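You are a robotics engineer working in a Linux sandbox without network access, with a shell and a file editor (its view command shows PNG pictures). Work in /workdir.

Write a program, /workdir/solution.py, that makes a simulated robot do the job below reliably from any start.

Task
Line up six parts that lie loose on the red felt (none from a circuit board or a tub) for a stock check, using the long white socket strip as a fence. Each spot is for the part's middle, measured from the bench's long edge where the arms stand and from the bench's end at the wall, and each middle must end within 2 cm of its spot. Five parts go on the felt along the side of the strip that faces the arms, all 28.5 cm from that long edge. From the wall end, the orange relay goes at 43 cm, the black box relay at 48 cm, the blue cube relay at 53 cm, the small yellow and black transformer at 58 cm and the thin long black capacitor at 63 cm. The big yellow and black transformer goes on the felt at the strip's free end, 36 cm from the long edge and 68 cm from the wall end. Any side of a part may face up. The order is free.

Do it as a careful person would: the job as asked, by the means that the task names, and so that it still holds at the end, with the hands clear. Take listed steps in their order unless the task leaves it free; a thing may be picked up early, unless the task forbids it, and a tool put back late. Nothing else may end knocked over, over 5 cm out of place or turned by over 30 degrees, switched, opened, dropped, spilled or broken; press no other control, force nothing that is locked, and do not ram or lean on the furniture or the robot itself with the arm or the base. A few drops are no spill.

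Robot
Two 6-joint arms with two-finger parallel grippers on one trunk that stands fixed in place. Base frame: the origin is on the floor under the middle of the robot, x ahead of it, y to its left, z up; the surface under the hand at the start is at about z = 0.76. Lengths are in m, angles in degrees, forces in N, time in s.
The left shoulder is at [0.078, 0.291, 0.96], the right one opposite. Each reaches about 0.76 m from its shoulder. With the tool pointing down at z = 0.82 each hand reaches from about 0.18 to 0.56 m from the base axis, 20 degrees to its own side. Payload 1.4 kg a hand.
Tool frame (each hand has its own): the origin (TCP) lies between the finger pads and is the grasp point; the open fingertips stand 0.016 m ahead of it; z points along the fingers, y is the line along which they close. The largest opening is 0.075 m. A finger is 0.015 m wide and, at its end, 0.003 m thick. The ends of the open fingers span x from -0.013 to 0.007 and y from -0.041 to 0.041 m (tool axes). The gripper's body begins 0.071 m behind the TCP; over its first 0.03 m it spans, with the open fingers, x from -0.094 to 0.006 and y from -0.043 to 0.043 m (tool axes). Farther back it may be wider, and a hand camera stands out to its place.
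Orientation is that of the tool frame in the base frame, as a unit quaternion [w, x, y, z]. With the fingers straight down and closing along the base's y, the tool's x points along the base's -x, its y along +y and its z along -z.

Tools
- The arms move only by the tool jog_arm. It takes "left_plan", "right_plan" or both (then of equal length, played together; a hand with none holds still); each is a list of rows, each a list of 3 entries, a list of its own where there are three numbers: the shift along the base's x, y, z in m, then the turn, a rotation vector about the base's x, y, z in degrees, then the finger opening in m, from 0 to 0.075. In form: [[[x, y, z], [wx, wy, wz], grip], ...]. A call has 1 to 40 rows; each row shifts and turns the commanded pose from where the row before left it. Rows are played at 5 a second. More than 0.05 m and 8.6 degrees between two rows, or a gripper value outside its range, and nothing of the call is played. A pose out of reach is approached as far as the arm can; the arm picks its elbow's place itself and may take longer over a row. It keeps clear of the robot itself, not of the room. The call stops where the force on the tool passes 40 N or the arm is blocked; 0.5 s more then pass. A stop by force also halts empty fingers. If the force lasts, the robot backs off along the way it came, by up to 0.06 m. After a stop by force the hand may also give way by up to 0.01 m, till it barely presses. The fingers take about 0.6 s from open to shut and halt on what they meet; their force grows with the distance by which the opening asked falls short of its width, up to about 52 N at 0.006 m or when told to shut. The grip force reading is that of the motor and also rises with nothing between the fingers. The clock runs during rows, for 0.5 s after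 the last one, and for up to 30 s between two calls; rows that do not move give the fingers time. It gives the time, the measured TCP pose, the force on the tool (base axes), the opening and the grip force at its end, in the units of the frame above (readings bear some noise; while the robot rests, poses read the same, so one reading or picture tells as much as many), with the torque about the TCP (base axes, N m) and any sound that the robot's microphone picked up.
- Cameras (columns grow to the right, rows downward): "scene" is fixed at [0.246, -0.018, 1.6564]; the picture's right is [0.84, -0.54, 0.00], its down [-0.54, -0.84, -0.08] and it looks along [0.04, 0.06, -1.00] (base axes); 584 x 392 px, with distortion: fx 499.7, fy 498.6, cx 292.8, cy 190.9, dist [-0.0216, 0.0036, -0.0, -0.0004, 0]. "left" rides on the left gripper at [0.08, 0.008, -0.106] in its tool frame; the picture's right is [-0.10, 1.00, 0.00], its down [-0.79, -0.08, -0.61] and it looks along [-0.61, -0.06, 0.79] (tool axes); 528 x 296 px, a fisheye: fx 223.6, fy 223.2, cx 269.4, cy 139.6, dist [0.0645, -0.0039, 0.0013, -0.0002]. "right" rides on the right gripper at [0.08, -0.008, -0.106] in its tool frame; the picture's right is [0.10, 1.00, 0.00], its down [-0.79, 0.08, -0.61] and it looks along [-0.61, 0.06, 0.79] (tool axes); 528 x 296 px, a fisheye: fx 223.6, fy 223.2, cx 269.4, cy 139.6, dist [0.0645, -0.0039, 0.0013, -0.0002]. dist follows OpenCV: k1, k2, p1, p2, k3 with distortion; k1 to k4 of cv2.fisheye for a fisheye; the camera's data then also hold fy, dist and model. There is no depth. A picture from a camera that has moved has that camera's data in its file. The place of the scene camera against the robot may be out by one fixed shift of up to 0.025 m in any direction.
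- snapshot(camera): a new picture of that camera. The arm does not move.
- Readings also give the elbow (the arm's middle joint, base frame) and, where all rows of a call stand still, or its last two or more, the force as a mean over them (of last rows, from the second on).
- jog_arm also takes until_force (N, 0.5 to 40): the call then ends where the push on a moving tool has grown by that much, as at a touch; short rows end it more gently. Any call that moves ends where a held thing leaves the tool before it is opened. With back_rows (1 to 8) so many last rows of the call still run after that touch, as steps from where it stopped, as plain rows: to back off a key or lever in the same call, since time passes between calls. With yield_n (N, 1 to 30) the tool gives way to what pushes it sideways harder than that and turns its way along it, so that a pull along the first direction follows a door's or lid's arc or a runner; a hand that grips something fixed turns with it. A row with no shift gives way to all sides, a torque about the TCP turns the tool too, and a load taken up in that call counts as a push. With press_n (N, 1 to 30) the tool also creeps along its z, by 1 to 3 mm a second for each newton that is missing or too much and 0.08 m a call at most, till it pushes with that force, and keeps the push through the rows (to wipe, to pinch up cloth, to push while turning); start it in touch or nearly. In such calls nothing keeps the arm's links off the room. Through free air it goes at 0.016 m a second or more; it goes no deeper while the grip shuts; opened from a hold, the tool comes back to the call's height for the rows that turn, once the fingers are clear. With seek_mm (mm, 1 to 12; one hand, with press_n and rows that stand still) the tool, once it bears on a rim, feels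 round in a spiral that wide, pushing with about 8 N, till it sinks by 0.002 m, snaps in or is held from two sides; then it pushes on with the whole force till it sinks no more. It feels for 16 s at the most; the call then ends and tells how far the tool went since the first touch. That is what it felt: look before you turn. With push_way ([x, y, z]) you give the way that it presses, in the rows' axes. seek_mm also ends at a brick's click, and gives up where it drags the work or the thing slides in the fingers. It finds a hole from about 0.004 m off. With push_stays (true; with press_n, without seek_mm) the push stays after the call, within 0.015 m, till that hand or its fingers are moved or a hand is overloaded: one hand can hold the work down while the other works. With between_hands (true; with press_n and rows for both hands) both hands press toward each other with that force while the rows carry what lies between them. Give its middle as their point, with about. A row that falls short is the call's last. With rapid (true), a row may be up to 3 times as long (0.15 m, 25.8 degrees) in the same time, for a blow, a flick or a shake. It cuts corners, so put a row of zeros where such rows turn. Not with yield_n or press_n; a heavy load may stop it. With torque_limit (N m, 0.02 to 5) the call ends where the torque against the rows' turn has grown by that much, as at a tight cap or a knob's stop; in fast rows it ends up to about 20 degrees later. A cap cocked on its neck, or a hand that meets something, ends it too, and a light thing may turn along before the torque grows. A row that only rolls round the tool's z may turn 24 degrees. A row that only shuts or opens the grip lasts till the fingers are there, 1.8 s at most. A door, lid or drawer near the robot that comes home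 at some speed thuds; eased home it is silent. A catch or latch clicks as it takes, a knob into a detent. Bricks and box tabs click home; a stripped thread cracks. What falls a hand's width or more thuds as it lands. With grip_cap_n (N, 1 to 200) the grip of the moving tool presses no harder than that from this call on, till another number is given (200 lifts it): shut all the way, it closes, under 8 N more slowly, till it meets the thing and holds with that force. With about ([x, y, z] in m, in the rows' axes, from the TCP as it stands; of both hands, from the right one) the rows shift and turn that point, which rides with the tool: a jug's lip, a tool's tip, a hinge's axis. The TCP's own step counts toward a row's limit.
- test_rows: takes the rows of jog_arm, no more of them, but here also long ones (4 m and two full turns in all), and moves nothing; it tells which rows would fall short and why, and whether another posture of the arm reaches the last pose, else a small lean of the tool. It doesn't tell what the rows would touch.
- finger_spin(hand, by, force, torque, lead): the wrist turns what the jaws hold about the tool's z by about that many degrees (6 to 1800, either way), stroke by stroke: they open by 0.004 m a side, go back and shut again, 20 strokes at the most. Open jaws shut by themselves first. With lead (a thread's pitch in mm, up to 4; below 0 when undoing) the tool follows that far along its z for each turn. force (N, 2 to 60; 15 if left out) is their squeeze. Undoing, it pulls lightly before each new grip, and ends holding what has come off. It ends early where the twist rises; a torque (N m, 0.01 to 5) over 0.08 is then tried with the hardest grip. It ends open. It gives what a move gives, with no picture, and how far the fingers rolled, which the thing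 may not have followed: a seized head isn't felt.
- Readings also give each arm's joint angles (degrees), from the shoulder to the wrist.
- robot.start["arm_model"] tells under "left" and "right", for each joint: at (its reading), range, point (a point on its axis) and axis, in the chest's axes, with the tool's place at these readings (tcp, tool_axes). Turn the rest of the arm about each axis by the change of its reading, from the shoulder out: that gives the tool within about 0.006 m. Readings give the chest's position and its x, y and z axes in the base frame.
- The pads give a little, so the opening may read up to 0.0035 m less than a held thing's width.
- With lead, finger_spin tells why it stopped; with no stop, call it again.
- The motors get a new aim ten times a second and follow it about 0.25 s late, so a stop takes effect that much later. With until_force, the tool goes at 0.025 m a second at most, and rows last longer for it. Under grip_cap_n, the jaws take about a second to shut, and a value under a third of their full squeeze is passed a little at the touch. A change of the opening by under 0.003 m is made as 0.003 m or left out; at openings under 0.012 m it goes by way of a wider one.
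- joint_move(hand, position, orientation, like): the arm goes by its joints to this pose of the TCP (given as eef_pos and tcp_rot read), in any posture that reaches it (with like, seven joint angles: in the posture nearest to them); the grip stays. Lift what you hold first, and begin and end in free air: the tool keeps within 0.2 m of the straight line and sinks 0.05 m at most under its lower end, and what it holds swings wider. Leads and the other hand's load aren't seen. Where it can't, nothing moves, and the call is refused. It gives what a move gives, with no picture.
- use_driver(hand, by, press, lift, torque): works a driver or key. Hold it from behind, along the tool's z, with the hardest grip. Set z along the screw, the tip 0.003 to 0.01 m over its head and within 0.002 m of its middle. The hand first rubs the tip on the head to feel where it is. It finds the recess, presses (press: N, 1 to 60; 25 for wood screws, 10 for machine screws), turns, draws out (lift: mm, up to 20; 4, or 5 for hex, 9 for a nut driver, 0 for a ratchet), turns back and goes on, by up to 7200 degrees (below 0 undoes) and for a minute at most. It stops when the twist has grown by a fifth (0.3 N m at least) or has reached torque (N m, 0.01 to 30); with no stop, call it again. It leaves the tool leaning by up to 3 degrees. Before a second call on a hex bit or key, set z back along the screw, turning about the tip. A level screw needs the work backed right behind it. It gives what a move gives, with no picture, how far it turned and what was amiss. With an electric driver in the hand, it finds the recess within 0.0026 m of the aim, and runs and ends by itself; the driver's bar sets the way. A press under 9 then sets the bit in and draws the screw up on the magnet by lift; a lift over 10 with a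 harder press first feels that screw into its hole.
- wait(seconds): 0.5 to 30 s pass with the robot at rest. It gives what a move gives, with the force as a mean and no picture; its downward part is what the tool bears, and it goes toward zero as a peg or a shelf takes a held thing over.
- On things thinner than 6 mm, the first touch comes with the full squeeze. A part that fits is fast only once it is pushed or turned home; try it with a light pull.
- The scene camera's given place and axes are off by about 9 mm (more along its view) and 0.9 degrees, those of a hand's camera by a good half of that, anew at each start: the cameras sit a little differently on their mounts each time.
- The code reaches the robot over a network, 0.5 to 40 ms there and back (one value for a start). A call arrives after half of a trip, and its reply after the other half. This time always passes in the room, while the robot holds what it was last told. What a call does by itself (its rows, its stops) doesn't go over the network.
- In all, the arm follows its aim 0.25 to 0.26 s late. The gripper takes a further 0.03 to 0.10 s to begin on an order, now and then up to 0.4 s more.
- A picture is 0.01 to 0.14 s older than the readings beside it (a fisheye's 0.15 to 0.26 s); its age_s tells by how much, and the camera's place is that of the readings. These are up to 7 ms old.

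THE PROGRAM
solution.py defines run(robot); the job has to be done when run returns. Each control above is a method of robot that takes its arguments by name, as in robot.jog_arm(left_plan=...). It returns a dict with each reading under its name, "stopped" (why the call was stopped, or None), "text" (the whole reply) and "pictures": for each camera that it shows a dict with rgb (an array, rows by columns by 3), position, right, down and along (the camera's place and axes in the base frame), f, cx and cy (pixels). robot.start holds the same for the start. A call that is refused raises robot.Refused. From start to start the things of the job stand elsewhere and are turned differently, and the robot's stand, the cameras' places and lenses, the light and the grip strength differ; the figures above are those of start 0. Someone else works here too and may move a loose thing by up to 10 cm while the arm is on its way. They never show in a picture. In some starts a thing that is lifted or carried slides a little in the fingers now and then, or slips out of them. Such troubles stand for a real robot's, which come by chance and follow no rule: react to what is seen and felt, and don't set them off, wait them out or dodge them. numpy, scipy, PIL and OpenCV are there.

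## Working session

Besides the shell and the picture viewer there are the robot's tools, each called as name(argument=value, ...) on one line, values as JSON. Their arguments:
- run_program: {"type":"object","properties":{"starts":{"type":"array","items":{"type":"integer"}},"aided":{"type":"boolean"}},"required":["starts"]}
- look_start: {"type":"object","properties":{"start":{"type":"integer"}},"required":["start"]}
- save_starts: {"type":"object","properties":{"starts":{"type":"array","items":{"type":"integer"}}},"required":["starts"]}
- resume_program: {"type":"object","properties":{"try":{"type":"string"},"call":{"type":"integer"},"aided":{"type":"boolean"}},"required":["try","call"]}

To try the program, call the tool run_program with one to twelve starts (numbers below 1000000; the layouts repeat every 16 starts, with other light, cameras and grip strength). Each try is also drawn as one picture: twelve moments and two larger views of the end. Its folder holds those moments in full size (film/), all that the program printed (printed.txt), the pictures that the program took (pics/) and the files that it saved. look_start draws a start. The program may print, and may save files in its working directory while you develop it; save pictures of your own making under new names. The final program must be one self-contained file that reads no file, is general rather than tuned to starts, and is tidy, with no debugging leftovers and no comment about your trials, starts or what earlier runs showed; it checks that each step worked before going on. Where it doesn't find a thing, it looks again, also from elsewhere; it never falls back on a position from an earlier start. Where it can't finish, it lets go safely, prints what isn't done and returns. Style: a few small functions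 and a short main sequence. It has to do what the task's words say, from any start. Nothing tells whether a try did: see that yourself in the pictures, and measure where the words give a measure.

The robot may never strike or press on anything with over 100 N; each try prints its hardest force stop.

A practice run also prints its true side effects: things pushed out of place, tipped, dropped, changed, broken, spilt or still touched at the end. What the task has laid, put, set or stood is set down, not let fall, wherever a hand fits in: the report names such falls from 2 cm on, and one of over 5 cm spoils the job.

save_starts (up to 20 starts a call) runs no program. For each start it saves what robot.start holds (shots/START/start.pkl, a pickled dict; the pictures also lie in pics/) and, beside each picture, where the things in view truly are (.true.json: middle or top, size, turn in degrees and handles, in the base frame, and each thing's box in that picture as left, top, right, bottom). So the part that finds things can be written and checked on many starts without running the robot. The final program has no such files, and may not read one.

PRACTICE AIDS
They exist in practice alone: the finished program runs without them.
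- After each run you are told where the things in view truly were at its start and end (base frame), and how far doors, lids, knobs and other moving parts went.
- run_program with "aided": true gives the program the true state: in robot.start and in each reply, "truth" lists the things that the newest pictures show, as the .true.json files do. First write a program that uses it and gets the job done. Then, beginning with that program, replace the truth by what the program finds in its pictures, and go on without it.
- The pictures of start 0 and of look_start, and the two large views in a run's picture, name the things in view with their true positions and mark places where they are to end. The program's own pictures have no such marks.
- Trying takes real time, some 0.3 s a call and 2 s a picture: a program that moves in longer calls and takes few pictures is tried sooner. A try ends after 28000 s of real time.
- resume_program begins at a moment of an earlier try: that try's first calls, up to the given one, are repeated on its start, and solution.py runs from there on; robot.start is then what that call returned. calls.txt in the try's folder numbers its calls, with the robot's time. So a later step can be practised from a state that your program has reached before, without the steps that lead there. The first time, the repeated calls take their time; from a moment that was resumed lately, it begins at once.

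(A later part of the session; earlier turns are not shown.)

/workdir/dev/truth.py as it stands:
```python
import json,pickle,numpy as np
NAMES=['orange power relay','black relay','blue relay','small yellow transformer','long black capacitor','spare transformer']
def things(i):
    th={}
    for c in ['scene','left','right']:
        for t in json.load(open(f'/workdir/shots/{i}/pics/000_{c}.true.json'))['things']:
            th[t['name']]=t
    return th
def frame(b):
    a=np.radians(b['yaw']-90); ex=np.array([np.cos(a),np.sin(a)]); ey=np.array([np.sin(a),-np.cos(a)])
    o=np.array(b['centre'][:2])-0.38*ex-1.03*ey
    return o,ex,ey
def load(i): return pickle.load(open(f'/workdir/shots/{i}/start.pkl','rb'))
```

run_program(starts=[15,9,7,13,8,3], aided=true)

```text
start 15: the program ran to its end; ended at 495 s after 288 calls; force stops 0; side effects: none; picture: runs/007_start15/film.png
truly, at the start (base frame, m): orange power relay middle [0.234, 0.236, 0.77], turned 53.0 degrees; repair bench middle [0.52, -0.39, 0.745], turned 90.0 degrees; blue relay middle [0.185, 0.131, 0.767], turned -117.0 degrees; small yellow transformer middle [0.32, 0.096, 0.767], turned 14.0 degrees; black relay middle [0.34, 0.16, 0.767], turned 90.0 degrees; long black capacitor middle [0.3, 0.02, 0.766], turned -180.0 degrees; spare transformer middle [0.356, -0.11, 0.775], turned 166.0 degrees; blue box capacitor middle [0.337, -0.168, 0.77], turned 90.0 degrees; yellow box capacitor middle [0.298, -0.18, 0.77], turned 90.0 degrees; blue disc varistor middle [0.273, -0.184, 0.77], turned 90.0 degrees; yellow taped choke middle [0.304, -0.21, 0.77], turned 90.0 degrees; brown can capacitor middle [0.28, -0.212, 0.77], turned 90.0 degrees; green power supply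 board middle [0.32, -0.22, 0.769], turned 90.0 degrees; bench mains switch middle [0.5, 0.301, 0.797], turned to -12.0 degrees (shut -12.0, open 12.0); soldering iron plug middle [0.508, 0.04, 0.804], turned 90.0 degrees; solder wire reel middle [0.498, -0.237, 0.774], turned 70.0 degrees
truly, at the end (base frame, m): orange power relay middle [0.429, 0.214, 0.77], turned 91.0 degrees; repair bench middle [0.52, -0.39, 0.745], turned 90.0 degrees; blue relay middle [0.185, 0.131, 0.767], turned -117.0 degrees; small yellow transformer middle [0.422, 0.063, 0.767], turned 89.0 degrees; black relay middle [0.428, 0.161, 0.767], turned -180.0 degrees; long black capacitor middle [0.427, 0.013, 0.766], turned 91.0 degrees; spare transformer middle [0.498, -0.042, 0.775], turned 180.0 degrees; brown can capacitor middle [0.28, -0.212, 0.77], turned 90.0 degrees; yellow taped choke middle [0.304, -0.21, 0.77], turned 90.0 degrees; green power supply board middle [0.32, -0.22, 0.769], turned 90.0 degrees; blue disc varistor middle [0.273, -0.184, 0.77], turned 90.0 degrees; yellow box capacitor middle [0.298, -0.18, 0.77], turned 90.0 degrees; cross screwdriver middle [0.18, -0.4, 0.775], turned 90.0 degrees; blue box capacitor middle [0.337, -0.168, 0.77], turned 90.0 degrees; black flux brush middle [0.419, -0.378, 0.764], turned 93.0 degrees; bench mains switch middle [0.5, 0.301, 0.797], turned to -12.0 degrees (shut -12.0, open 12.0)
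truly, parts that move: bench mains switch turns from -12 (shut) to 12 (open) degrees: -12 at the start, -12 to -12 on the way, -12 at the end; multimeter dial turns from 0 (shut) to 180 (open) degrees: 0 at the start, 0 to 0 on the way, 0 at the end; bottom right parts cabinet drawer slides from 0 (shut) to 125 (open) mm: 0 at the start, 0 to 0 on the way, 0 at the end; second right parts cabinet drawer slides from 0 (shut) to 125 (open) mm: 0 at the start, 0 to 0 on the way, 0 at the end; top right parts cabinet drawer slides from 0 (shut) to 125 (open) mm: 0 at the start, 0 to 0 on the way, 0 at the end; brass wool slides from 0 (shut) to 14 (open) mm: -0 at the start, -0 to -0 on the way, -0 at the end
Not done: the blue relay was not seen on its spot.
calls 288 views 64 transfers 5 stops 0 robot 495s real 678s

start 9: the program ran to its end; ended at 412 s after 254 calls; force stops 0; side effects: none; picture: runs/007_start9/film.png
truly, at the start (base frame, m): orange power relay middle [0.256, 0.258, 0.77], turned -151.0 degrees; repair bench middle [0.62, -0.34, 0.745], turned 90.0 degrees; blue relay middle [0.402, 0.183, 0.767], turned -3.0 degrees; small yellow transformer middle [0.45, 0.176, 0.767], turned -142.0 degrees; black relay middle [0.44, 0.21, 0.767], turned 90.0 degrees; long black capacitor middle [0.4, 0.07, 0.766], turned -180.0 degrees; spare transformer middle [0.433, 0.002, 0.775], turned -104.0 degrees; blue disc varistor middle [0.373, -0.134, 0.77], turned 90.0 degrees; yellow box capacitor middle [0.398, -0.13, 0.77], turned 90.0 degrees; brown can capacitor middle [0.38, -0.162, 0.77], turned 90.0 degrees; blue box capacitor middle [0.437, -0.118, 0.77], turned 90.0 degrees; yellow taped choke middle [0.404, -0.16,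 0.77], turned 90.0 degrees; green power supply board middle [0.42, -0.17, 0.769], turned 90.0 degrees; bench mains switch middle [0.6, 0.351, 0.797], turned to -12.0 degrees (shut -12.0, open 12.0); soldering iron plug middle [0.608, 0.09, 0.804], turned 90.0 degrees; cross screwdriver middle [0.28, -0.35, 0.775], turned 90.0 degrees
truly, at the end (base frame, m): orange power relay middle [0.523, 0.256, 0.77], turned -89.0 degrees; repair bench middle [0.62, -0.34, 0.745], turned 90.0 degrees; blue relay middle [0.523, 0.152, 0.767], turned 91.0 degrees; small yellow transformer middle [0.519, 0.103, 0.767], turned -91.0 degrees; black relay middle [0.525, 0.203, 0.767], turned -180.0 degrees; long black capacitor middle [0.522, 0.054, 0.766], turned -90.0 degrees; spare transformer middle [0.597, 0.001, 0.775], turned -29.0 degrees; cross screwdriver middle [0.28, -0.35, 0.775], turned 90.0 degrees; brown can capacitor middle [0.38, -0.162, 0.77], turned 90.0 degrees; yellow taped choke middle [0.404, -0.16, 0.77], turned 90.0 degrees; blue disc varistor middle [0.373, -0.134, 0.77], turned 90.0 degrees; green power supply board middle [0.42, -0.17, 0.769], turned 90.0 degrees; yellow box capacitor middle [0.398, -0.13, 0.77], turned 90.0 degrees; blue box capacitor middle [0.437, -0.118, 0.77], turned 90.0 degrees; black flux brush middle [0.519, -0.328, 0.764], turned 93.0 degrees; bench mains switch middle [0.6, 0.351, 0.797], turned to -12.0 degrees (shut -12.0, open 12.0)
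truly, parts that move: bench mains switch turns from -12 (shut) to 12 (open) degrees: -12 at the start, -12 to -12 on the way, -12 at the end; bottom right parts cabinet drawer slides from 0 (shut) to 125 (open) mm: 0 at the start, 0 to 0 on the way, 0 at the end; third right parts cabinet drawer slides from 0 (shut) to 125 (open) mm: 0 at the start, 0 to 0 on the way, 0 at the end; second right parts cabinet drawer slides from 0 (shut) to 125 (open) mm: 0 at the start, 0 to 0 on the way, 0 at the end; top right parts cabinet drawer slides from 0 (shut) to 125 (open) mm: 0 at the start, 0 to 0 on the way, 0 at the end; multimeter dial turns from 0 (shut) to 180 (open) degrees: 0 at the start, 0 to 0 on the way, 0 at the end; brass wool slides from 0 (shut) to 14 (open) mm: -0 at the start, -0 to -0 on the way, -0 at the end
calls 254 views 39 transfers 7 stops 1 robot 412s real 576s

start 7: the program ran to its end; ended at 412 s after 256 calls; force stops 0; side effects: none; picture: runs/007_start7/film.png
truly, at the start (base frame, m): orange power relay middle [0.573, -0.083, 0.77], turned -25.0 degrees; repair bench middle [0.304, -0.714, 0.745], turned 45.0 degrees; blue relay middle [0.448, -0.108, 0.767], turned 174.0 degrees; small yellow transformer middle [0.57, -0.243, 0.767], turned 67.0 degrees; black relay middle [0.566, -0.198, 0.767], turned 45.0 degrees; long black capacitor middle [0.438, -0.269, 0.766], turned 135.0 degrees; spare transformer middle [0.407, -0.321, 0.775], turned 12.0 degrees; blue box capacitor middle [0.332, -0.428, 0.77], turned 45.0 degrees; yellow box capacitor middle [0.295, -0.409, 0.77], turned 45.0 degrees; blue disc varistor middle [0.275, -0.394, 0.77], turned 45.0 degrees; yellow taped choke middle [0.278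, -0.434, 0.77], turned 45.0 degrees; brown can capacitor middle [0.26, -0.419, 0.77], turned 45.0 degrees; green power supply board middle [0.283, -0.453, 0.769], turned 45.0 degrees; soldering iron plug middle [0.6, -0.402, 0.804], turned 45.0 degrees; solder wire reel middle [0.397, -0.591, 0.774], turned 25.0 degrees; black flux brush middle [0.241, -0.635, 0.764], turned 48.0 degrees
truly, at the end (base frame, m): orange power relay middle [0.655, -0.219, 0.77], turned -105.0 degrees; repair bench middle [0.304, -0.714, 0.745], turned 45.0 degrees; blue relay middle [0.59, -0.289, 0.767], turned 45.0 degrees; small yellow transformer middle [0.555, -0.324, 0.767], turned -31.0 degrees; black relay middle [0.622, -0.252, 0.767], turned -30.0 degrees; long black capacitor middle [0.519, -0.358, 0.766], turned 59.0 degrees; spare transformer middle [0.536, -0.45, 0.775], turned 134.0 degrees; blue disc varistor middle [0.275, -0.394, 0.77], turned 45.0 degrees; yellow box capacitor middle [0.295, -0.409, 0.77], turned 45.0 degrees; brown can capacitor middle [0.26, -0.419, 0.77], turned 45.0 degrees; yellow taped choke middle [0.278, -0.434, 0.77], turned 45.0 degrees; blue box capacitor middle [0.332, -0.428, 0.77], turned 45.0 degrees; bottom second parts cabinet drawer middle [0.446, 0.486, 0.949], slid to 0.0 (shut 0.0, open 0.125); green power supply board middle [0.283, -0.453, 0.769], turned 45.0 degrees; bottom third parts cabinet drawer middle [0.514, 0.417, 0.949], slid to 0.0 (shut 0.0, open 0.125); third third parts cabinet drawer middle [0.514, 0.417, 1.022], slid to 0.0 (shut 0.0, open 0.125)
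truly, parts that move: bottom third parts cabinet drawer slides from 0 (shut) to 125 (open) mm: 0 at the start, 0 to 0 on the way, 0 at the end; third third parts cabinet drawer slides from 0 (shut) to 125 (open) mm: 0 at the start, 0 to 0 on the way, 0 at the end; bottom right parts cabinet drawer slides from 0 (shut) to 125 (open) mm: 0 at the start, 0 to 0 on the way, 0 at the end; third right parts cabinet drawer slides from 0 (shut) to 125 (open) mm: 0 at the start, 0 to 0 on the way, 0 at the end; bottom second parts cabinet drawer slides from 0 (shut) to 125 (open) mm: 0 at the start, 0 to 0 on the way, 0 at the end; second third parts cabinet drawer slides from 0 (shut) to 125 (open) mm: 0 at the start, 0 to 0 on the way, 0 at the end; second right parts cabinet drawer slides from 0 (shut) to 125 (open) mm: 0 at the start, 0 to 0 on the way, 0 at the end; second second parts cabinet drawer slides from 0 (shut) to 125 (open) mm: 0 at the start, 0 to 0 on the way, 0 at the end
calls 256 views 41 transfers 8 stops 2 robot 412s real 560s

start 13: the program ran to its end; ended at 341 s after 212 calls; force stops 0; side effects: none; picture: runs/007_start13/film.png
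truly, at the start (base frame, m): orange power relay middle [0.374, 0.06, 0.77], turned 32.0 degrees; repair bench middle [0.127, -0.608, 0.745], turned 45.0 degrees; blue relay middle [0.318, -0.095, 0.767], turned -111.0 degrees; small yellow transformer middle [0.339, -0.184, 0.767], turned -86.0 degrees; black relay middle [0.389, -0.092, 0.767], turned 45.0 degrees; long black capacitor middle [0.262, -0.163, 0.766], turned 135.0 degrees; spare transformer middle [0.269, -0.231, 0.775], turned -167.0 degrees; soldering iron plug middle [0.423, -0.296, 0.804], turned 45.0 degrees; blue box capacitor middle [0.155, -0.322, 0.77], turned 45.0 degrees; green power supply board middle [0.106, -0.347, 0.769], turned 45.0 degrees; solder wire reel middle [0.22, -0.485, 0.774], turned 25.0 degrees; bench mains switch middle [0.601, -0.106, 0.797], turned to -12.0 degrees (shut -12.0, open 12.0); black flux brush middle [0.065, -0.528, 0.764], turned 48.0 degrees; insulating tape middle [0.318, -0.601, 0.769], turned 45.0 degrees; brass wool middle [0.202, -0.626, 0.781], slid to -0.0 (shut 0.0, open 0.014); brass wool tip cleaner middle [0.202, -0.626, 0.775], turned 45.0 degrees
truly, at the end (base frame, m): orange power relay middle [0.482, -0.12, 0.77], turned 34.0 degrees; repair bench middle [0.127, -0.608, 0.745], turned 45.0 degrees; blue relay middle [0.408, -0.187, 0.767], turned -134.0 degrees; small yellow transformer middle [0.372, -0.222, 0.767], turned -135.0 degrees; black relay middle [0.442, -0.149, 0.767], turned 30.0 degrees; long black capacitor middle [0.341, -0.255, 0.766], turned 150.0 degrees; spare transformer middle [0.356, -0.345, 0.775], turned 134.0 degrees; soldering iron plug middle [0.423, -0.296, 0.804], turned 45.0 degrees; bottom right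 parts cabinet drawer middle [0.406, 0.455, 0.949], slid to 0.0 (shut 0.0, open 0.125); green power supply board middle [0.106, -0.347, 0.769], turned 45.0 degrees; solder wire reel middle [0.22, -0.485, 0.774], turned 25.0 degrees; insulating tape middle [0.318, -0.601, 0.769], turned 45.0 degrees; black flux brush middle [0.065, -0.528, 0.764], turned 48.0 degrees; brass wool middle [0.202, -0.626, 0.781], slid to -0.0 (shut 0.0, open 0.014); black test probe middle [0.615, -0.325, 0.765], turned -45.0 degrees; brass wool tip cleaner middle [0.202, -0.626, 0.775], turned 45.0 degrees
truly, parts that move: bench mains switch turns from -12 (shut) to 12 (open) degrees: -12 at the start, -12 to -12 on the way, -12 at the end; brass wool slides from 0 (shut) to 14 (open) mm: -0 at the start, -0 to -0 on the way, -0 at the end; bottom right parts cabinet drawer slides from 0 (shut) to 125 (open) mm: 0 at the start, 0 to 0 on the way, 0 at the end; bottom third parts cabinet drawer slides from 0 (shut) to 125 (open) mm: 0 at the start, 0 to 0 on the way, 0 at the end; third right parts cabinet drawer slides from 0 (shut) to 125 (open) mm: 0 at the start, 0 to 0 on the way, 0 at the end; second right parts cabinet drawer slides from 0 (shut) to 125 (open) mm: 0 at the start, 0 to 0 on the way, 0 at the end; top right parts cabinet drawer slides from 0 (shut) to 125 (open) mm: 0 at the start, 0 to 0 on the way, 0 at the end; third third parts cabinet drawer slides from 0 (shut) to 125 (open) mm: 0 at the start, 0 to 0 on the way, 0 at the end
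calls 212 views 33 transfers 6 stops 0 robot 341s real 471s

start 8: the program ran to its end; ended at 66 s after 42 calls; force stops 0; side effects: none; picture: runs/007_start8/film.png
truly, at the start (base frame, m): orange power relay middle [0.203, 0.203, 0.77], turned 146.0 degrees; repair bench middle [0.785, 0.092, 0.745], turned 135.0 degrees; blue relay middle [0.267, 0.206, 0.767], turned 65.0 degrees; small yellow transformer middle [0.35, 0.269, 0.767], turned 61.0 degrees; black relay middle [0.269, 0.354, 0.767], turned 135.0 degrees; long black capacitor middle [0.339, 0.226, 0.766], turned -135.0 degrees; spare transformer middle [0.491, 0.264, 0.775], turned -87.0 degrees; bench mains switch middle [0.282, 0.566, 0.797], turned to -12.0 degrees (shut -12.0, open 12.0); soldering iron plug middle [0.472, 0.387, 0.804], turned 135.0 degrees; yellow box capacitor middle [0.479, 0.083, 0.77], turned 135.0 degrees; brown can capacitor middle [0.489, 0.048, 0.77], turned 135.0 degrees; yellow taped choke middle [0.505, 0.066, 0.77], turned 135.0 degrees; blue box capacitor middle [0.499, 0.119, 0.77], turned 135.0 degrees; green power supply board middle [0.523, 0.071, 0.769], turned 135.0 degrees; cross screwdriver middle [0.552, -0.156, 0.775], turned 135.0 degrees; black test probe middle [0.502, 0.58, 0.765], turned 45.0 degrees
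truly, at the end (base frame, m): orange power relay middle [0.203, 0.203, 0.77], turned 146.0 degrees; repair bench middle [0.785, 0.092, 0.745], turned 135.0 degrees; blue relay middle [0.267, 0.206, 0.767], turned 65.0 degrees; small yellow transformer middle [0.35, 0.269, 0.767], turned 61.0 degrees; black relay middle [0.269, 0.354, 0.767], turned 135.0 degrees; long black capacitor middle [0.339, 0.226, 0.766], turned -135.0 degrees; spare transformer middle [0.491, 0.264, 0.775], turned -87.0 degrees; blue disc varistor middle [0.465, 0.063, 0.77], turned 135.0 degrees; yellow box capacitor middle [0.479, 0.083, 0.77], turned 135.0 degrees; blue box capacitor middle [0.499, 0.119, 0.77], turned 135.0 degrees; brown can capacitor middle [0.489, 0.048, 0.77], turned 135.0 degrees; soldering iron plug middle [0.472, 0.387, 0.804], turned 135.0 degrees; yellow taped choke middle [0.505, 0.066, 0.77], turned 135.0 degrees; green power supply board middle [0.523, 0.071, 0.769], turned 135.0 degrees; cross screwdriver middle [0.552, -0.156, 0.775], turned 135.0 degrees; bench mains switch middle [0.282, 0.566, 0.797], turned to -12.0 degrees (shut -12.0, open 12.0)
truly, parts that move: bench mains switch turns from -12 (shut) to 12 (open) degrees: -12 at the start, -12 to -12 on the way, -12 at the end
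Not done: the orange relay was not seen on its spot.
Not done: the black relay was not seen on its spot.
Not done: the blue relay was not seen on its spot.
Not done: the small transformer was not seen on its spot.
Not done: the capacitor was not seen on its spot.
Not done: the big transformer was not seen on its spot.
calls 42 views 12 transfers 0 stops 0 robot 66s real 88s

start 3: the program ran to its end; ended at 359 s after 218 calls; force stops 0; side effects: none; picture: runs/007_start3/film.png
truly, at the start (base frame, m): orange power relay middle [0.32, 0.106, 0.77], turned -95.0 degrees; repair bench middle [0.57, -0.44, 0.745], turned 90.0 degrees; blue relay middle [0.245, 0.018, 0.767], turned 96.0 degrees; small yellow transformer middle [0.429, 0.079, 0.767], turned 163.0 degrees; black relay middle [0.39, 0.11, 0.767], turned 90.0 degrees; long black capacitor middle [0.35, -0.03, 0.766], turned -180.0 degrees; spare transformer middle [0.394, -0.117, 0.775], turned -5.0 degrees; blue box capacitor middle [0.387, -0.218, 0.77], turned 90.0 degrees; yellow box capacitor middle [0.348, -0.23, 0.77], turned 90.0 degrees; blue disc varistor middle [0.323, -0.234, 0.77], turned 90.0 degrees; yellow taped choke middle [0.354, -0.26, 0.77], turned 90.0 degrees; brown can capacitor middle [0.33, -0.262, 0.77], turned 90.0 degrees; green power supply board middle [0.37, -0.27, 0.769], turned 90.0 degrees; bench mains switch middle [0.55, 0.251, 0.797], turned to -12.0 degrees (shut -12.0, open 12.0); soldering iron plug middle [0.558, -0.01, 0.804], turned 90.0 degrees; solder wire reel middle [0.548, -0.287, 0.774], turned 70.0 degrees
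truly, at the end (base frame, m): orange power relay middle [0.472, 0.158, 0.77], turned -90.0 degrees; repair bench middle [0.57, -0.44, 0.745], turned 90.0 degrees; blue relay middle [0.472, 0.059, 0.767], turned 179.0 degrees; small yellow transformer middle [0.474, 0.01, 0.767], turned 108.0 degrees; black relay middle [0.475, 0.108, 0.767], turned 179.0 degrees; long black capacitor middle [0.475, -0.04, 0.766], turned 90.0 degrees; spare transformer middle [0.548, -0.091, 0.775], turned -15.0 degrees; brown can capacitor middle [0.33, -0.262, 0.77], turned 90.0 degrees; yellow taped choke middle [0.354, -0.26, 0.77], turned 90.0 degrees; yellow box capacitor middle [0.348, -0.23, 0.77], turned 90.0 degrees; green power supply board middle [0.37, -0.27, 0.769], turned 90.0 degrees; blue box capacitor middle [0.387, -0.218, 0.77], turned 90.0 degrees; cross screwdriver middle [0.23, -0.45, 0.775], turned 90.0 degrees; black flux brush middle [0.469, -0.428, 0.764], turned 93.0 degrees; bench mains switch middle [0.55, 0.251, 0.797], turned to -12.0 degrees (shut -12.0, open 12.0); solder wire reel middle [0.548, -0.287, 0.774], turned 70.0 degrees
truly, parts that move: bench mains switch turns from -12 (shut) to 12 (open) degrees: -12 at the start, -12 to -12 on the way, -12 at the end; bottom right parts cabinet drawer slides from 0 (shut) to 125 (open) mm: 0 at the start, 0 to 0 on the way, 0 at the end; multimeter dial turns from 0 (shut) to 180 (open) degrees: 0 at the start, 0 to 0 on the way, 0 at the end; brass wool slides from 0 (shut) to 14 (open) mm: -0 at the start, -0 to -0 on the way, -0 at the end; third right parts cabinet drawer slides from 0 (shut) to 125 (open) mm: 0 at the start, 0 to 0 on the way, 0 at the end; second right parts cabinet drawer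 slides from 0 (shut) to 125 (open) mm: 0 at the start, 0 to 0 on the way, 0 at the end; top right parts cabinet drawer slides from 0 (shut) to 125 (open) mm: 0 at the start, 0 to 0 on the way, 0 at the end; third third parts cabinet drawer slides from 0 (shut) to 125 (open) mm: 0 at the start, 0 to 0 on the way, 0 at the end
calls 218 views 34 transfers 6 stops 1 robot 359s real 497s
```

```bash
cd /workdir; sed -n 30,48p /tmp/mon.txt; cut -c1-200 runs/007_start9/events.txt | sed -n 1,400p | awk 'NR>42' | head -120
```

```text
08:07:46
Mem:            3984         992        2895          13         315        2992
%CPU   RSS CMD
08:08:06
Mem:            3984        1082        2801          13         320        2902
%CPU   RSS CMD
08:08:26
Mem:            3984         996        2874          13         332        2988
%CPU   RSS CMD
[ 59 t  90.0]   * add #17 left  lost:
[ 59 t  90.0]   * find_bench [ 0.246  0.68  -0.533]
[ 59 t  90.0] -> get_bearings None
[ 59 t  90.0] next_move 
[ 59 t  90.0] -> next_move (<blue relay left cost 0.5 pick [404, 181, 779] [-90, 20, 0] place [523, 148, 779] [0, 20, 0] w 16>, plan_to_spot)
[ 59 t  90.0] handle  <blue relay left cost 0.5 pick [404, 181, 779] [-90, 20, 0] place [523, 148, 779] [0, 20, 0] w 16> plan_to_spot
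[ 59 t  90.0]   line_up_on  <blue relay left cost 0.5 pick [404, 181, 779] [-90, 20, 0] place [523, 148, 779] [0, 20, 0] w 16> plan_to_spot
[ 60 t 100.8]     * move left [404, 221, 889] [-90, 20, 0] ok=True miss [1.  3.7 0.8] rot 1.1 F [-7.7  0.6 -0.4] open 75.0
[ 62 t 101.8]     * add #18 left orang0.68[258, 252]y30 black0.84[441, 204]y0 blue 0.89[403, 177]y175 small0.80[452, 170]y40 capac0.79[400, 64]y90 lost:
[ 62 t 101.8]   -> line_up_on <blue relay left cost 0.5 pick [403, 180, 779] [-95, 20, 0] place [522, 149, 779] [0, 20, 0] w 16>
[ 62 t 101.8]   transfer  <blue relay left cost 0.5 pick [403, 180, 779] [-95, 20, 0] place [522, 149, 779] [0, 20, 0] w 16>
[ 63 t 104.3]     * move left [407, 220, 889] [-95, 20, 0] ok=True miss [-0.9  0.5 -0.7] rot 0.2 F [-3.9  0.6 -0.8] open 75.0
[ 64 t 107.8]     * set_fingers left 32.0 -> 32.9 force 0.0 F [-1.   0.3 -0.3]
[ 66 t 110.5]     * move left [403, 180, 815] [-95, 20, 0] ok=True miss [-0.1 -1.4 -0.5] rot 0.1 F [0.1 0.6 2.1] open 32.9
[ 66 t 110.5]     lower left [403, 180, 779] [-95, 20, 0]
[ 67 t 111.6]       * move left [403, 180, 791] [-95, 20, 0] ok=True miss [-1.  -1.1  0.3] rot 0.2 F [2.2 0.6 0.9] open 32.9
[ 69 t 114.0]       * move left [403, 180, 779] [-95, 20, 0] ok=True miss [-0.4  0.4 -0.7] rot 0.4 F [-3.   0.1  2. ] open 32.9
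[ 69 t 114.0]     -> lower True
[ 70 t 116.3]     * set_fingers left 0.0 -> 16.1 force 16.7 F [-1.5 -0.6  2.7]
[ 72 t 119.2]     * move left [403, 180, 815] [-95, 20, 0] ok=True miss [ 1.5 -0.1  0.3] rot 0.3 F [ 0.9 -0.6 -2.4] open 16.1
[ 74 t 123.6]     * move left [522, 149, 815] [0, 20, 0] ok=True miss [1.4 0.  2.2] rot 0.5 F [-2.1  1.1  1.5] open 16.1
[ 74 t 123.6]     lower left [522, 149, 779] [0, 20, 0]
[ 75 t 125.0]       * move left [522, 149, 791] [0, 20, 0] ok=True miss [ 1.9 -0.6  2.2] rot 0.5 F [0.5 0.3 0.5] open 16.1
[ 76 t 126.5]       * move left [522, 149, 779] [0, 20, 0] ok=True miss [-0.2 -0.3  0.3] rot 0.2 F [0.7 0.1 1.4] open 16.1
[ 76 t 126.5]     -> lower True
[ 76 t 126.5]     let_go left
[ 77 t 127.8]       * set_fingers left 28.1 -> 28.1 force 0.0 F [-4.2  1.8  1.9]
[ 79 t 130.4]       * move left [522, 148, 815] [0, 20, 0] ok=True miss [-1.2  0.5 -0.8] rot 0.1 F [ 0.3 -0.7 -2.5] open 28.1
[ 79 t 130.4]     -> let_go None
[ 79 t 130.4]   -> transfer True
[ 80 t 131.8]   * move left [481, 149, 888] [0, 20, 0] ok=True miss [7.9 0.5 5. ] rot 1.0 F [ 3.9 -2.2 -0.4] open 28.1
[ 81 t 133.3]   * set_fingers left 75.0 -> 74.7 force 0.0 F [ 5.2 -1.4 -0.2]
[ 83 t 134.3]   * add #19 left blue 0.91[525, 145]y95NEW lost:
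[ 83 t 134.3] -> handle None
[ 83 t 134.3] next_move 
[ 83 t 134.3] -> next_move (<small transformer left cost 0.3 pick [450, 173, 779] [-50, 20, 0] place [522, 100, 779] [0, 20, 0] w 15>, plan_to_spot)
[ 83 t 134.3] handle  <small transformer left cost 0.3 pick [450, 173, 779] [-50, 20, 0] place [522, 100, 779] [0, 20, 0] w 15> plan_to_spot
[ 83 t 134.3]   line_up_on  <small transformer left cost 0.3 pick [450, 173, 779] [-50, 20, 0] place [522, 100, 779] [0, 20, 0] w 15> plan_to_spot
[ 84 t 141.2]     * move left [424, 203, 889] [-50, 20, 0] ok=True miss [ 1.8 -3.1  2.9] rot 0.5 F [ 4.9 -2.4 -0.3] open 74.7
[ 86 t 142.2]     * add #20 left black0.80[442, 204]y0 blue 0.77[525, 146]y95 small0.69[452, 170]y40 capac0.80[401, 64]y90 lost:
[ 86 t 142.2]   -> line_up_on <small transformer left cost 0.3 pick [450, 173, 779] [-50, 20, 0] place [522, 100, 779] [0, 20, 0] w 15>
[ 86 t 142.2]   transfer  <small transformer left cost 0.3 pick [450, 173, 779] [-50, 20, 0] place [522, 100, 779] [0, 20, 0] w 15>
[ 87 t 144.6]     * move left [425, 203, 889] [-50, 20, 0] ok=True miss [-1.5 -0.2  1. ] rot 0.3 F [ 4.6 -0.8 -0.7] open 74.7
[ 88 t 148.8]     * set_fingers left 31.0 -> 29.9 force 0.1 F [2.3 0.  0.1]
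[ 89 t 150.5]     * move left [450, 173, 815] [-50, 20, 0] ok=True miss [-1.7  1.8  2.8] rot 0.4 F [-2.8  1.5  0.7] open 29.9
[ 89 t 150.5]     lower left [450, 173, 779] [-50, 20, 0]
[ 91 t 152.8]       * move left [450, 173, 791] [-50, 20, 0] ok=True miss [ 0.2 -0.1 -0.2] rot 0.4 F [0.1 0.  0.7] open 29.9
[ 92 t 154.1]       * move left [450, 173, 779] [-50, 20, 0] ok=True miss [-0.7  0.3  0.5] rot 0.2 F [-2.2  0.9  2.4] open 29.9
[ 92 t 154.1]     -> lower True
[ 93 t 156.2]     * set_fingers left 0.0 -> 15.4 force 14.8 F [-1.4 -0.3  2.7]
[ 95 t 159.1]     * move left [450, 173, 815] [-50, 20, 0] ok=True miss [0.1 0.3 0.8] rot 0.3 F [ 0.8  0.4 -2.3] open 15.4
[ 97 t 162.3]     * move left [522, 100, 815] [0, 20, 0] ok=True miss [ 0.2 -0.2  1.7] rot 0.6 F [-2.2  2.4  0.1] open 15.4
[ 97 t 162.3]     lower left [522, 100, 779] [0, 20, 0]
[100 t 165.5]       * move left [522, 100, 791] [0, 20, 0] ok=False miss [-0.7  0.6 -3.7] rot 0.2 F [ 2.2 -1.7 -0.1] open 15.4
[100 t 165.5]     -> lower False
[100 t 165.5]     let_go left
[101 t 166.8]       * set_fingers left 27.4 -> 27.6 force 0.0 F [ 2.1 -1.5 -0.5]
[102 t 168.3]       * move left [521, 101, 823] [0, 20, 0] ok=True miss [-2.   1.  -9.7] rot 0.9 F [-1.  -0.2 -2.3] open 27.6
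[102 t 168.3]     -> let_go None
[102 t 168.3]   -> transfer True
[103 t 169.6]   * move left [481, 101, 887] [0, 19, 0] ok=True miss [ 4.5 -1.4  4.3] rot 1.0 F [ 5.2 -1.2  0. ] open 27.6
[104 t 171.2]   * set_fingers left 75.0 -> 75.0 force 0.2 F [ 1.1 -1.3 -2. ]
[106 t 172.2]   * add #21 left blue 0.94[525, 146]y85 small0.81[518, 96]y75NEW lost:
[106 t 172.2] -> handle None
[106 t 172.2] next_move 
[106 t 172.2] -> next_move (<orange relay left cost 1.8 pick [257, 254, 780] [-60, 15, 0] place [524, 251, 780] [0, 15, 0] w 29>, plan_to_spot)
[106 t 172.2] handle  <orange relay left cost 1.8 pick [257, 254, 780] [-60, 15, 0] place [524, 251, 780] [0, 15, 0] w 29> plan_to_spot
[106 t 172.2]   line_up_on  <orange relay left cost 1.8 pick [257, 254, 780] [-60, 15, 0] place [524, 251, 780] [0, 15, 0] w 29> plan_to_spot
[107 t 179.1]     * move left [242, 280, 890] [-60, 15, 0] ok=True miss [ 3.9 -2.7  5.7] rot 0.8 F [ 2.5 -1.4  1.3] open 75.0
[109 t 180.1]     * add #22 left orang0.85[258, 252]y30 black0.58[442, 205]y0 capac0.80[401, 64]y90 big t0.62[434, -6]y75 lost:
[109 t 180.1]   -> line_up_on <orange relay left cost 1.8 pick [257, 254, 780] [-60, 15, 0] place [524, 252, 780] [0, 15, 0] w 29>
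[109 t 180.1]   transfer  <orange relay left cost 1.8 pick [257, 254, 780] [-60, 15, 0] place [524, 252, 780] [0, 15, 0] w 29>
[110 t 182.7]     * move left [242, 279, 890] [-60, 15, 0] ok=True miss [-1.4  1.2  0.7] rot 0.3 F [1.3 0.1 0.8] open 75.0
[111 t 185.6]     * set_fingers left 45.0 -> 45.1 force 0.1 F [-0.8 -1.6  0.8]
[112 t 187.3]     * move left [257, 254, 816] [-60, 15, 0] ok=True miss [ 0.8 -0.9  1.4] rot 0.4 F [-0.1  1.1  1.5] open 45.1
[112 t 187.3]     lower left [257, 254, 780] [-60, 15, 0]
[113 t 188.7]       * move left [257, 254, 792] [-60, 15, 0] ok=True miss [-1.3  0.1 -0.1] rot 0.6 F [0.6 0.4 2.2] open 45.1
[114 t 190.2]       * move left [257, 254, 780] [-60, 15, 0] ok=True miss [-0.2  0.3 -0. ] rot 0.1 F [0.7 0.7 2.1] open 45.1
[114 t 190.2]     -> lower True
[115 t 192.5]     * set_fingers left 0.0 -> 28.5 force 17.2 F [ 1.  -0.9  2. ]
[116 t 194.2]     * move left [257, 254, 816] [-60, 15, 0] ok=True miss [-3.4  0.8 -4.9] rot 0.2 F [-0.7  0.5 -3.2] open 28.5
[117 t 197.7]     * move left [524, 252, 816] [0, 15, 0] ok=True miss [ 4.2 -1.9  5.8] rot 0.9 F [-6.2  0.7  0.8] open 28.5
[117 t 197.7]     lower left [524, 252, 780] [0, 15, 0]
[119 t 200.0]       * move left [524, 252, 792] [0, 15, 0] ok=True miss [-1.1  0.6 -1.5] rot 0.3 F [ 1.3 -0.3  0.8] open 28.5
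[122 t 203.1]       * move left [524, 252, 780] [0, 15, 0] ok=True miss [-1.  -0.2 -0.9] rot 0.5 F [-3.8 -0.5  0. ] open 28.5
[122 t 203.1]     -> lower True
[122 t 203.1]     let_go left
[123 t 204.5]       * set_fingers left 40.5 -> 40.5 force 0.0 F [-0.4  0.2  0.8]
[124 t 206.0]       * move left [525, 252, 815] [0, 15, 0] ok=True miss [ -5.6   0.5 -12.7] rot 1.4 F [ 1.2 -0.1 -3.5] open 40.5
[124 t 206.0]     -> let_go None
[124 t 206.0]   -> transfer True
[125 t 207.1]   * move left [493, 252, 877] [0, 14, 0] ok=True miss [5.3 0.6 5.3] rot 0.8 F [ 4.   0.2 -1.1] open 40.5
[126 t 208.6]   * set_fingers left 75.0 -> 74.5 force 0.0 F [ 1.1  0.6 -1.3]
[128 t 209.6]   * add #23 left orang0.60[529, 249]y95NEW blue 0.83[525, 146]y85 small0.71[517, 98]y75 lost:
[128 t 209.6] -> handle None
[128 t 209.6] next_move 
[128 t 209.6] -> next_move (<capacitor left cost 0.5 pick [401, 67, 779] [-90, 20, 0] place [522, 51, 779] [0, 20, 0] w 13>, plan_to_spot)
[128 t 209.6] handle  <capacitor left cost 0.5 pick [401, 67, 779] [-90, 20, 0] place [522, 51, 779] [0, 20, 0] w 13> plan_to_spot
[128 t 209.6]   line_up_on  <capacitor left cost 0.5 pick [401, 67, 779] [-90, 20, 0] place [522, 51, 779] [0, 20, 0] w 13> plan_to_spot
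[129 t 216.5]     * move left [401, 107, 889] [-90, 20, 0] ok=True miss [-1.7  2.1 -1.3] rot 1.2 F [-1.   1.2 -2.4] open 74.5
[131 t 217.5]     * add #24 left small0.80[517, 99]y75 capac0.83[401, 64]y90 big t0.60[434, -6]y75 lost:
[131 t 217.5]   -> line_up_on <capacitor left cost 0.5 pick [401, 67, 779] [-90, 20, 0] place [522, 51, 779] [0, 20, 0] w 13>
[131 t 217.5]   transfer  <capacitor left cost 0.5 pick [401, 67, 779] [-90, 20, 0] place [522, 51, 779] [0, 20, 0] w 13>
[132 t 220.1]     * move left [401, 107, 889] [-90, 20, 0] ok=True miss [-0.3 -0.9  0.1] rot 0.3 F [ 3.  -1.3 -1.3] open 74.5
[133 t 224.0]     * set_fingers left 28.6 -> 29.7 force 0.1 F [ 0.5 -0.1 -1.3]
[135 t 226.7]     * move left [401, 67, 815] [-90, 20, 0] ok=True miss [-1.   0.3 -0.6] rot 0.1 F [0.5 0.3 1.4] open 29.7
[135 t 226.7]     lower left [401, 67, 779] [-90, 20, 0]
[136 t 227.8]       * move left [401, 67, 791] [-90, 20, 0] ok=True miss [ 0.  -1.2  0.7] rot 0.4 F [0.5 0.6 2.2] open 29.7
[137 t 229.3]       * move left [401, 67, 779] [-90, 20, 0] ok=True miss [-0.5 -0.7  1.1] rot 0.5 F [-0.7  1.   2.7] open 29.7
[137 t 229.3]     -> lower True
[138 t 231.7]     * set_fingers left 0.0 -> 11.3 force 18.3 F [ 1.4 -0.5  3.6]
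[140 t 234.5]     * move left [401, 67, 815] [-90, 20, 0] ok=True miss [-0.1  0.1 -0.5] rot 0.4 F [ 0.  -1.  -2.5] open 11.3
[142 t 238.8]     * move left [522, 51, 815] [0, 20, 0] ok=True miss [1.6 1.1 1.8] rot 0.3 F [-1.3  0.4  1. ] open 11.3
[142 t 238.8]     lower left [522, 51, 779] [0, 20, 0]
[143 t 240.1]       * move left [522, 51, 791] [0, 20, 0] ok=True miss [0.8 0.5 0.3] rot 0.3 F [-3.2  2.   2.2] open 11.3
[146 t 243.4]       * move left [522, 51, 779] [0, 20, 0] ok=False miss [ 1.2 -0.2  1.3] rot 0.4 F [ 1.8 -1.9  2. ] open 11.3
[146 t 243.4]     -> lower True
[146 t 243.4]     let_go left
[147 t 244.8]       * set_fingers left 23.3 -> 23.2 force 0.1 F [ 1.5 -0.9  2.2]
[149 t 247.6]       * move left [523, 51, 817] [0, 20, 0] ok=True miss [-0.6 -0.7  1.8] rot 0.2 F [ 2.1 -1.7 -1.1] open 23.2
```

```bash
cd /workdir/dev; cat > ev.py <<'EOF'
import pickle,sys,numpy as np,glob,re
from truth import NAMES,frame
np.set_printoptions(precision=1,suppress=True,linewidth=200)
SPOTS=np.array([(.285,.43),(.285,.48),(.285,.53),(.285,.58),(.285,.63),(.36,.68)])
def load(d): return pickle.load(open(f'{d}/log.pkl','rb'))
def track(d):
    start,log=load(d); last={}
    for k,(n,kw,r) in enumerate([('s',{},start)]+log):
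        t=r.get('truth')
        if isinstance(t,dict): t=t.get('things')
        for th in t or []:
            if th['name'] in NAMES:
                v=np.r_[np.array(th['centre'])*1000,th['yaw'],th.get('tilt',0)]
                if th['name'] not in last or np.abs(v-last[th['name']]).max()>0.6:
                    yield k,th['name'],v,n
                    last[th['name']]=v
if __name__=='__main__':
    for k,n,v,c in track('/workdir/runs/'+sys.argv[1]):
        if len(sys.argv)<3 or sys.argv[2] in n: print(k,c,n,v)
EOF
python ev.py 007_start9 | head -70; grep -h -B6 -A8 STOPPED ../runs/007_start9/events.txt | cut -c1-250
```

```text
0 s orange power relay [ 256.  258.  770. -151.    0.]
0 s blue relay [402. 183. 767.  -3.   0.]
0 s small yellow transformer [ 450.  176.  767. -142.    0.]
0 s black relay [440. 210. 767.  90.   0.]
0 s long black capacitor [ 400.   70.  766. -180.   90.]
0 s spare transformer [ 433.    2.  775. -104.    0.]
70 jog_arm blue relay [400. 183. 768.  -5.   0.]
71 jog_arm blue relay [399. 184. 794.  -5.   0.]
72 jog_arm blue relay [403. 183. 804.  -5.   1.]
73 jog_arm blue relay [525. 155. 812.  90.   2.]
74 jog_arm blue relay [524. 154. 807.  90.   1.]
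75 jog_arm blue relay [524. 153. 783.  91.   2.]
76 jog_arm blue relay [523. 152. 769.  91.   1.]
77 jog_arm blue relay [523. 152. 767.  91.   0.]
93 jog_arm small yellow transformer [ 449.  176.  767. -139.    1.]
94 jog_arm small yellow transformer [ 445.  177.  790. -139.    2.]
95 jog_arm small yellow transformer [ 450.  176.  803. -140.    1.]
96 jog_arm small yellow transformer [526. 105. 813. -90.   2.]
97 jog_arm small yellow transformer [523. 105. 804. -89.   1.]
98 jog_arm small yellow transformer [525. 103. 781. -90.   1.]
99 jog_arm small yellow transformer [521. 105. 776. -90.   1.]
100 jog_arm small yellow transformer [521. 104. 774. -90.   0.]
101 jog_arm small yellow transformer [519. 103. 767. -91.   0.]
115 jog_arm orange power relay [ 254.  256.  770. -149.    0.]
116 jog_arm orange power relay [ 252.  257.  802. -150.    0.]
117 jog_arm orange power relay [527. 252. 813. -90.   1.]
118 jog_arm orange power relay [525. 254. 787. -90.   1.]
119 jog_arm orange power relay [522. 255. 781. -90.   0.]
120 jog_arm orange power relay [524. 256. 772. -90.   1.]
121 jog_arm orange power relay [522. 256. 770. -89.   0.]
123 jog_arm orange power relay [523. 256. 770. -89.   0.]
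138 jog_arm long black capacitor [ 398.   70.  766. -179.   90.]
139 jog_arm long black capacitor [ 394.   72.  787. -180.   90.]
140 jog_arm long black capacitor [ 399.   70.  800. -180.   90.]
141 jog_arm long black capacitor [522.  49. 811. -89.  92.]
142 jog_arm long black capacitor [522.  55. 803. -89.  92.]
143 jog_arm long black capacitor [522.  55. 777. -89.  92.]
144 jog_arm long black capacitor [522.  54. 768. -89.  92.]
145 jog_arm long black capacitor [522.  54. 767. -89.  92.]
147 jog_arm long black capacitor [522.  54. 766. -90.  90.]
164 jog_arm black relay [439. 210. 767.  91.   0.]
165 jog_arm black relay [435. 211. 790.  91.   1.]
166 jog_arm black relay [441. 210. 802.  91.   0.]
167 jog_arm black relay [ 527.  205.  812. -180.    3.]
168 jog_arm black relay [ 526.  204.  805. -179.    3.]
169 jog_arm black relay [ 525.  204.  779. -179.    3.]
170 jog_arm black relay [ 525.  203.  768. -179.    3.]
171 jog_arm black relay [ 525.  203.  768. -180.    3.]
173 jog_arm black relay [ 525.  203.  767. -180.    0.]
192 jog_arm spare transformer [ 433.    3.  775. -104.    0.]
193 jog_arm spare transformer [ 430.   -1.  802. -104.    2.]
194 jog_arm spare transformer [ 434.    3.  813. -105.    1.]
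195 jog_arm spare transformer [605.   8. 837. -30.   2.]
196 jog_arm spare transformer [595.   1. 806. -30.   1.]
197 jog_arm spare transformer [595.   0. 806. -30.   1.]
198 jog_arm spare transformer [ 437.    4.  822. -104.    2.]
199 jog_arm spare transformer [ 436.    5.  799. -105.    1.]
200 jog_arm spare transformer [ 434.    4.  790. -105.    0.]
201 jog_arm spare transformer [ 435.    5.  779. -105.    0.]
202 jog_arm spare transformer [ 435.    5.  775. -105.    0.]
203 jog_arm spare transformer [ 435.    4.  775. -105.    0.]
218 jog_arm spare transformer [ 435.    6.  775. -104.    0.]
219 jog_arm spare transformer [ 432.    2.  797. -104.    1.]
220 jog_arm spare transformer [ 434.    4.  809. -104.    1.]
221 jog_arm spare transformer [603.   8. 835. -30.   2.]
222 jog_arm spare transformer [594.   2. 810. -30.   1.]
223 jog_arm spare transformer [597.   1. 788. -29.   0.]
224 jog_arm spare transformer [596.   1. 775. -29.   1.]
225 jog_arm spare transformer [597.   1. 775. -29.   0.]
[217 t 351.9]     -> lower True
[218 t 354.1]     * set_fingers right 0.0 -> 35.7 force 16.9 F [-1.   0.   1.8]
[220 t 357.1]     * move right [432, -2, 824] [-15, 45, 0] ok=True miss [-1.8 -1.7 -3.3] rot 1.0 F [ 0.9 -1.2 -2.4] open 35.7
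[222 t 361.1]     * move right [596, -11, 824] [60, 45, 0] ok=True miss [-2.7 -0.7 -3.7] rot 0.8 F [ 1.8 -0.4  0.7] open 35.7
[222 t 361.1]     lower right [596, -11, 788] [60, 45, 0]
[223 t 362.3]       * move right [596, -11, 800] [60, 45, 0] ok=True miss [-0.4 -0.9 -1. ] rot 0.4 F [-2.3 -0.3  1.1] open 35.7
[224 t 363.8]         STOPPED jog_arm stopped in row 4 (right hand): the force on the tool changed by as much as was asked; the commanded pose now lies on the row's line, as far along as the tool got {'until_force': 10}
[224 t 363.8]       * move right [596, -11, 788] [60, 45, 0] ok=False miss [-0.5 -1.1 -1.8] rot 0.7 F [-0.8 -1.4 -0.5] open 35.7
[224 t 363.8]     -> lower True
[224 t 363.8]     let_go right
[225 t 365.1]       * set_fingers right 47.7 -> 47.6 force 0.1 F [-0.1  1.1 -0.5]
[226 t 366.7]       * move right [596, -12, 822] [60, 44, 0] ok=True miss [ -3.1  -0.9 -12.9] rot 1.2 F [ 0.   0.3 -1.7] open 47.6
[226 t 366.7]     -> let_go None
[226 t 366.7]   -> transfer True
[227 t 368.2]   * move right [542, -104, 884] [59, 43, 1] ok=True miss [5.2 1.1 7.8] rot 0.7 F [6.5 1.7 0.8] open 47.6
```

```bash
cd /workdir/dev; cat > carry.py <<'EOF'
import sys,numpy as np,glob,os
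from ev import *
for d in sys.argv[1:]:
    print(os.path.basename(d))
    seq={}
    for k,n,v,c in track(d): seq.setdefault(n,[]).append((k,v))
    for n,s in seq.items():
        z0=s[0][1][2]
        print('  ',n[:10],' '.join(f"{k}:{v[2]-z0:.0f}"+(f"(t{v[4]:.0f})" if abs(v[4]-s[0][1][4])>8 else '') for k,v in s[1:]))
EOF
python carry.py ../runs/007_start{7,13,3,15}; grep -h -B4 -A5 STOPPED ../runs/007_start{7,3}/events.txt | cut -c1-170
```

```text
007_start7
   orange pow 219:0 220:13 221:35 222:53 223:36 224:15 225:2 226:0
   blue relay 94:1 95:13 96:32 97:49 98:33 99:13 100:4 101:1 102:1 103:0
   small yell 168:0 169:15 170:36 171:38 172:22 173:11 174:4 175:0
   black rela 145:0 146:11 147:35 148:49 149:35 150:14 151:13 152:0
   long black 120:0 121:16 122:33 123:44 124:38 125:11 126:0 127:0
   spare tran 69:0 70:27 71:38 72:48 73:27 74:37 75:25 76:20 77:11 78:0
007_start13
   orange pow 93:0 94:27 95:40 96:49 97:36 98:17 99:0 100:6 101:0
   blue relay 119:1 120:21 121:36 122:42 123:16 124:13 125:3 126:1 127:0 128:0
   small yell 142:0 143:27 144:35 145:41 146:16 147:11 148:2 149:2 150:0 151:0
   black rela 165:0 166:25 167:33 168:44 169:37 170:16 171:12 172:0 173:1 174:1 175:0
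   long black 189:0 190:28 191:34 192:42 193:15 194:12 195:2 196:0
   spare tran 71:0 72:36 73:41 74:19 75:16 76:3 77:0
007_start3
   orange pow 95:0 96:27 97:36 98:46 99:39 100:18 101:13 102:4 103:0 104:0
   blue relay 192:1 193:27 194:36 195:47 196:39 197:18 198:12 199:3 200:0 201:0
   small yell 144:0 145:25 146:38 147:47 148:41 149:12 150:1 151:0 152:0
   black rela 122:1 123:29 124:38 125:49 126:43 127:14 128:2 129:0
   long black 168:0 169:24 170:36 171:46 172:39 173:13 174:1 175:0
   spare tran 72:24 73:36 74:48 75:38 76:14 77:4 78:0
007_start15
   orange pow 163:0 164:34 165:46(t11) 166:20(t10) 167:8(t10) 168:6(t10) 169:0
   blue relay 
   small yell 117:0 118:29 119:37 120:42 121:15 122:12 123:0 124:0 125:0
   black rela 96:0 97:32 98:43 99:16 100:14 101:1 102:0
   long black 140:0 141:24 142:35 143:47 144:39 145:15 146:0 147:0 148:0
   spare tran 72:0 73:29 74:46 75:37 76:18 77:12 78:4 79:0 80:0 81:0
[ 96 t 155.1]     * move right [451, -105, 815] [85, 20, 0] ok=True miss [-0.2 -0.3 -0.5] rot 0.3 F [ 0.1 -1.2 -3.5] open 16.0
[ 98 t 160.5]     * move right [592, -286, 815] [-45, 20, 0] ok=True miss [-0.5 -2.5 -2.7] rot 0.9 F [2.5 0.9 0.6] open 16.0
[ 98 t 160.5]     lower right [592, -286, 779] [-45, 20, 0]
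[ 99 t 161.7]       * move right [592, -286, 791] [-45, 20, 0] ok=True miss [-0.3 -0.6  2. ] rot 0.3 F [-1.9 -0.4  0.8] open 16.0
[102 t 165.6]         STOPPED jog_arm stopped in row 2 (right hand): the force on the tool changed by as much as was asked; the commanded pose now lies on the row's line,
[102 t 165.6]       * move right [592, -286, 779] [-45, 20, 0] ok=False miss [ 1.8 -0.6  1.6] rot 0.5 F [-0.2 -0.7  0.2] open 16.0
[102 t 165.6]     -> lower True
[102 t 165.6]     let_go right
[103 t 166.7]       * set_fingers right 28.0 -> 28.1 force 0.0 F [-0.7  0.3  0.3]
[104 t 168.2]       * move right [594, -286, 817] [-45, 20, 1] ok=True miss [ -5.   -0.  -11.2] rot 1.3 F [ 0.1  0.3 -2.7] open 28.1
--
[170 t 279.1]     * move right [575, -243, 815] [70, 20, 0] ok=True miss [ 2.1 -0.1  2.6] rot 0.6 F [12.9  0.9 -1.1] open 12.5
[171 t 282.8]     * move right [558, -320, 815] [-30, 20, 0] ok=True miss [0.  3.6 3.9] rot 1.0 F [-1.   0.2 -1. ] open 12.5
[171 t 282.8]     lower right [558, -320, 779] [-30, 20, 0]
[173 t 285.1]       * move right [558, -320, 791] [-30, 20, 0] ok=True miss [ 0.9 -0.8  0.5] rot 0.7 F [2.8 1.3 1.1] open 12.5
[174 t 286.1]         STOPPED jog_arm stopped in row 3 (right hand): the force on the tool changed by as much as was asked; the commanded pose now lies on the row's line,
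[174 t 286.1]       * move right [558, -320, 779] [-30, 20, 0] ok=False miss [-2.9 -0.2  5.5] rot 0.7 F [ 0.1  0.4 -1.1] open 12.5
[174 t 286.1]     -> lower False
[174 t 286.1]     let_go right
[175 t 287.4]       * set_fingers right 24.5 -> 24.6 force 0.1 F [-2.7  0.  -0.4]
[176 t 289.0]       * move right [554, -321, 821] [-30, 19, -1] ok=True miss [-1.5 -0.8 -7.3] rot 0.6 F [ 0.7 -0.3 -1.6] open 24.6
--
[ 73 t 116.8]     * move right [391, -120, 825] [85, 20, 0] ok=True miss [-0.4 -0.9 -0.4] rot 0.2 F [-0.4 -0.4 -2.9] open 35.7
[ 75 t 120.1]     * move right [546, -96, 825] [75, 20, 0] ok=True miss [ 0.6 -0.6  0.6] rot 0.6 F [-10.5  -2.2  -0.7] open 35.7
[ 75 t 120.1]     lower right [546, -96, 789] [75, 20, 0]
[ 76 t 121.4]       * move right [546, -96, 801] [75, 20, 0] ok=True miss [ 0.6 -0.4  0.9] rot 0.3 F [0.1 0.3 0. ] open 35.7
[ 79 t 124.8]         STOPPED jog_arm stopped in row 2 (right hand): the force on the tool changed by as much as was asked; the commanded pose now lies on the row's line,
[ 79 t 124.8]       * move right [546, -96, 789] [75, 20, 0] ok=True miss [-0.1 -0.2 -1. ] rot 0.3 F [0.  0.4 0.3] open 35.7
[ 79 t 124.8]     -> lower True
[ 79 t 124.8]     let_go right
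[ 80 t 125.9]       * set_fingers right 47.7 -> 47.7 force 0.0 F [0.6 0.8 0.2]
[ 81 t 127.4]       * move right [546, -96, 824] [75, 20, 0] ok=True miss [ -3.6  -1.3 -11.2] rot 1.1 F [-0.8  0.2 -2.4] open 47.7
```

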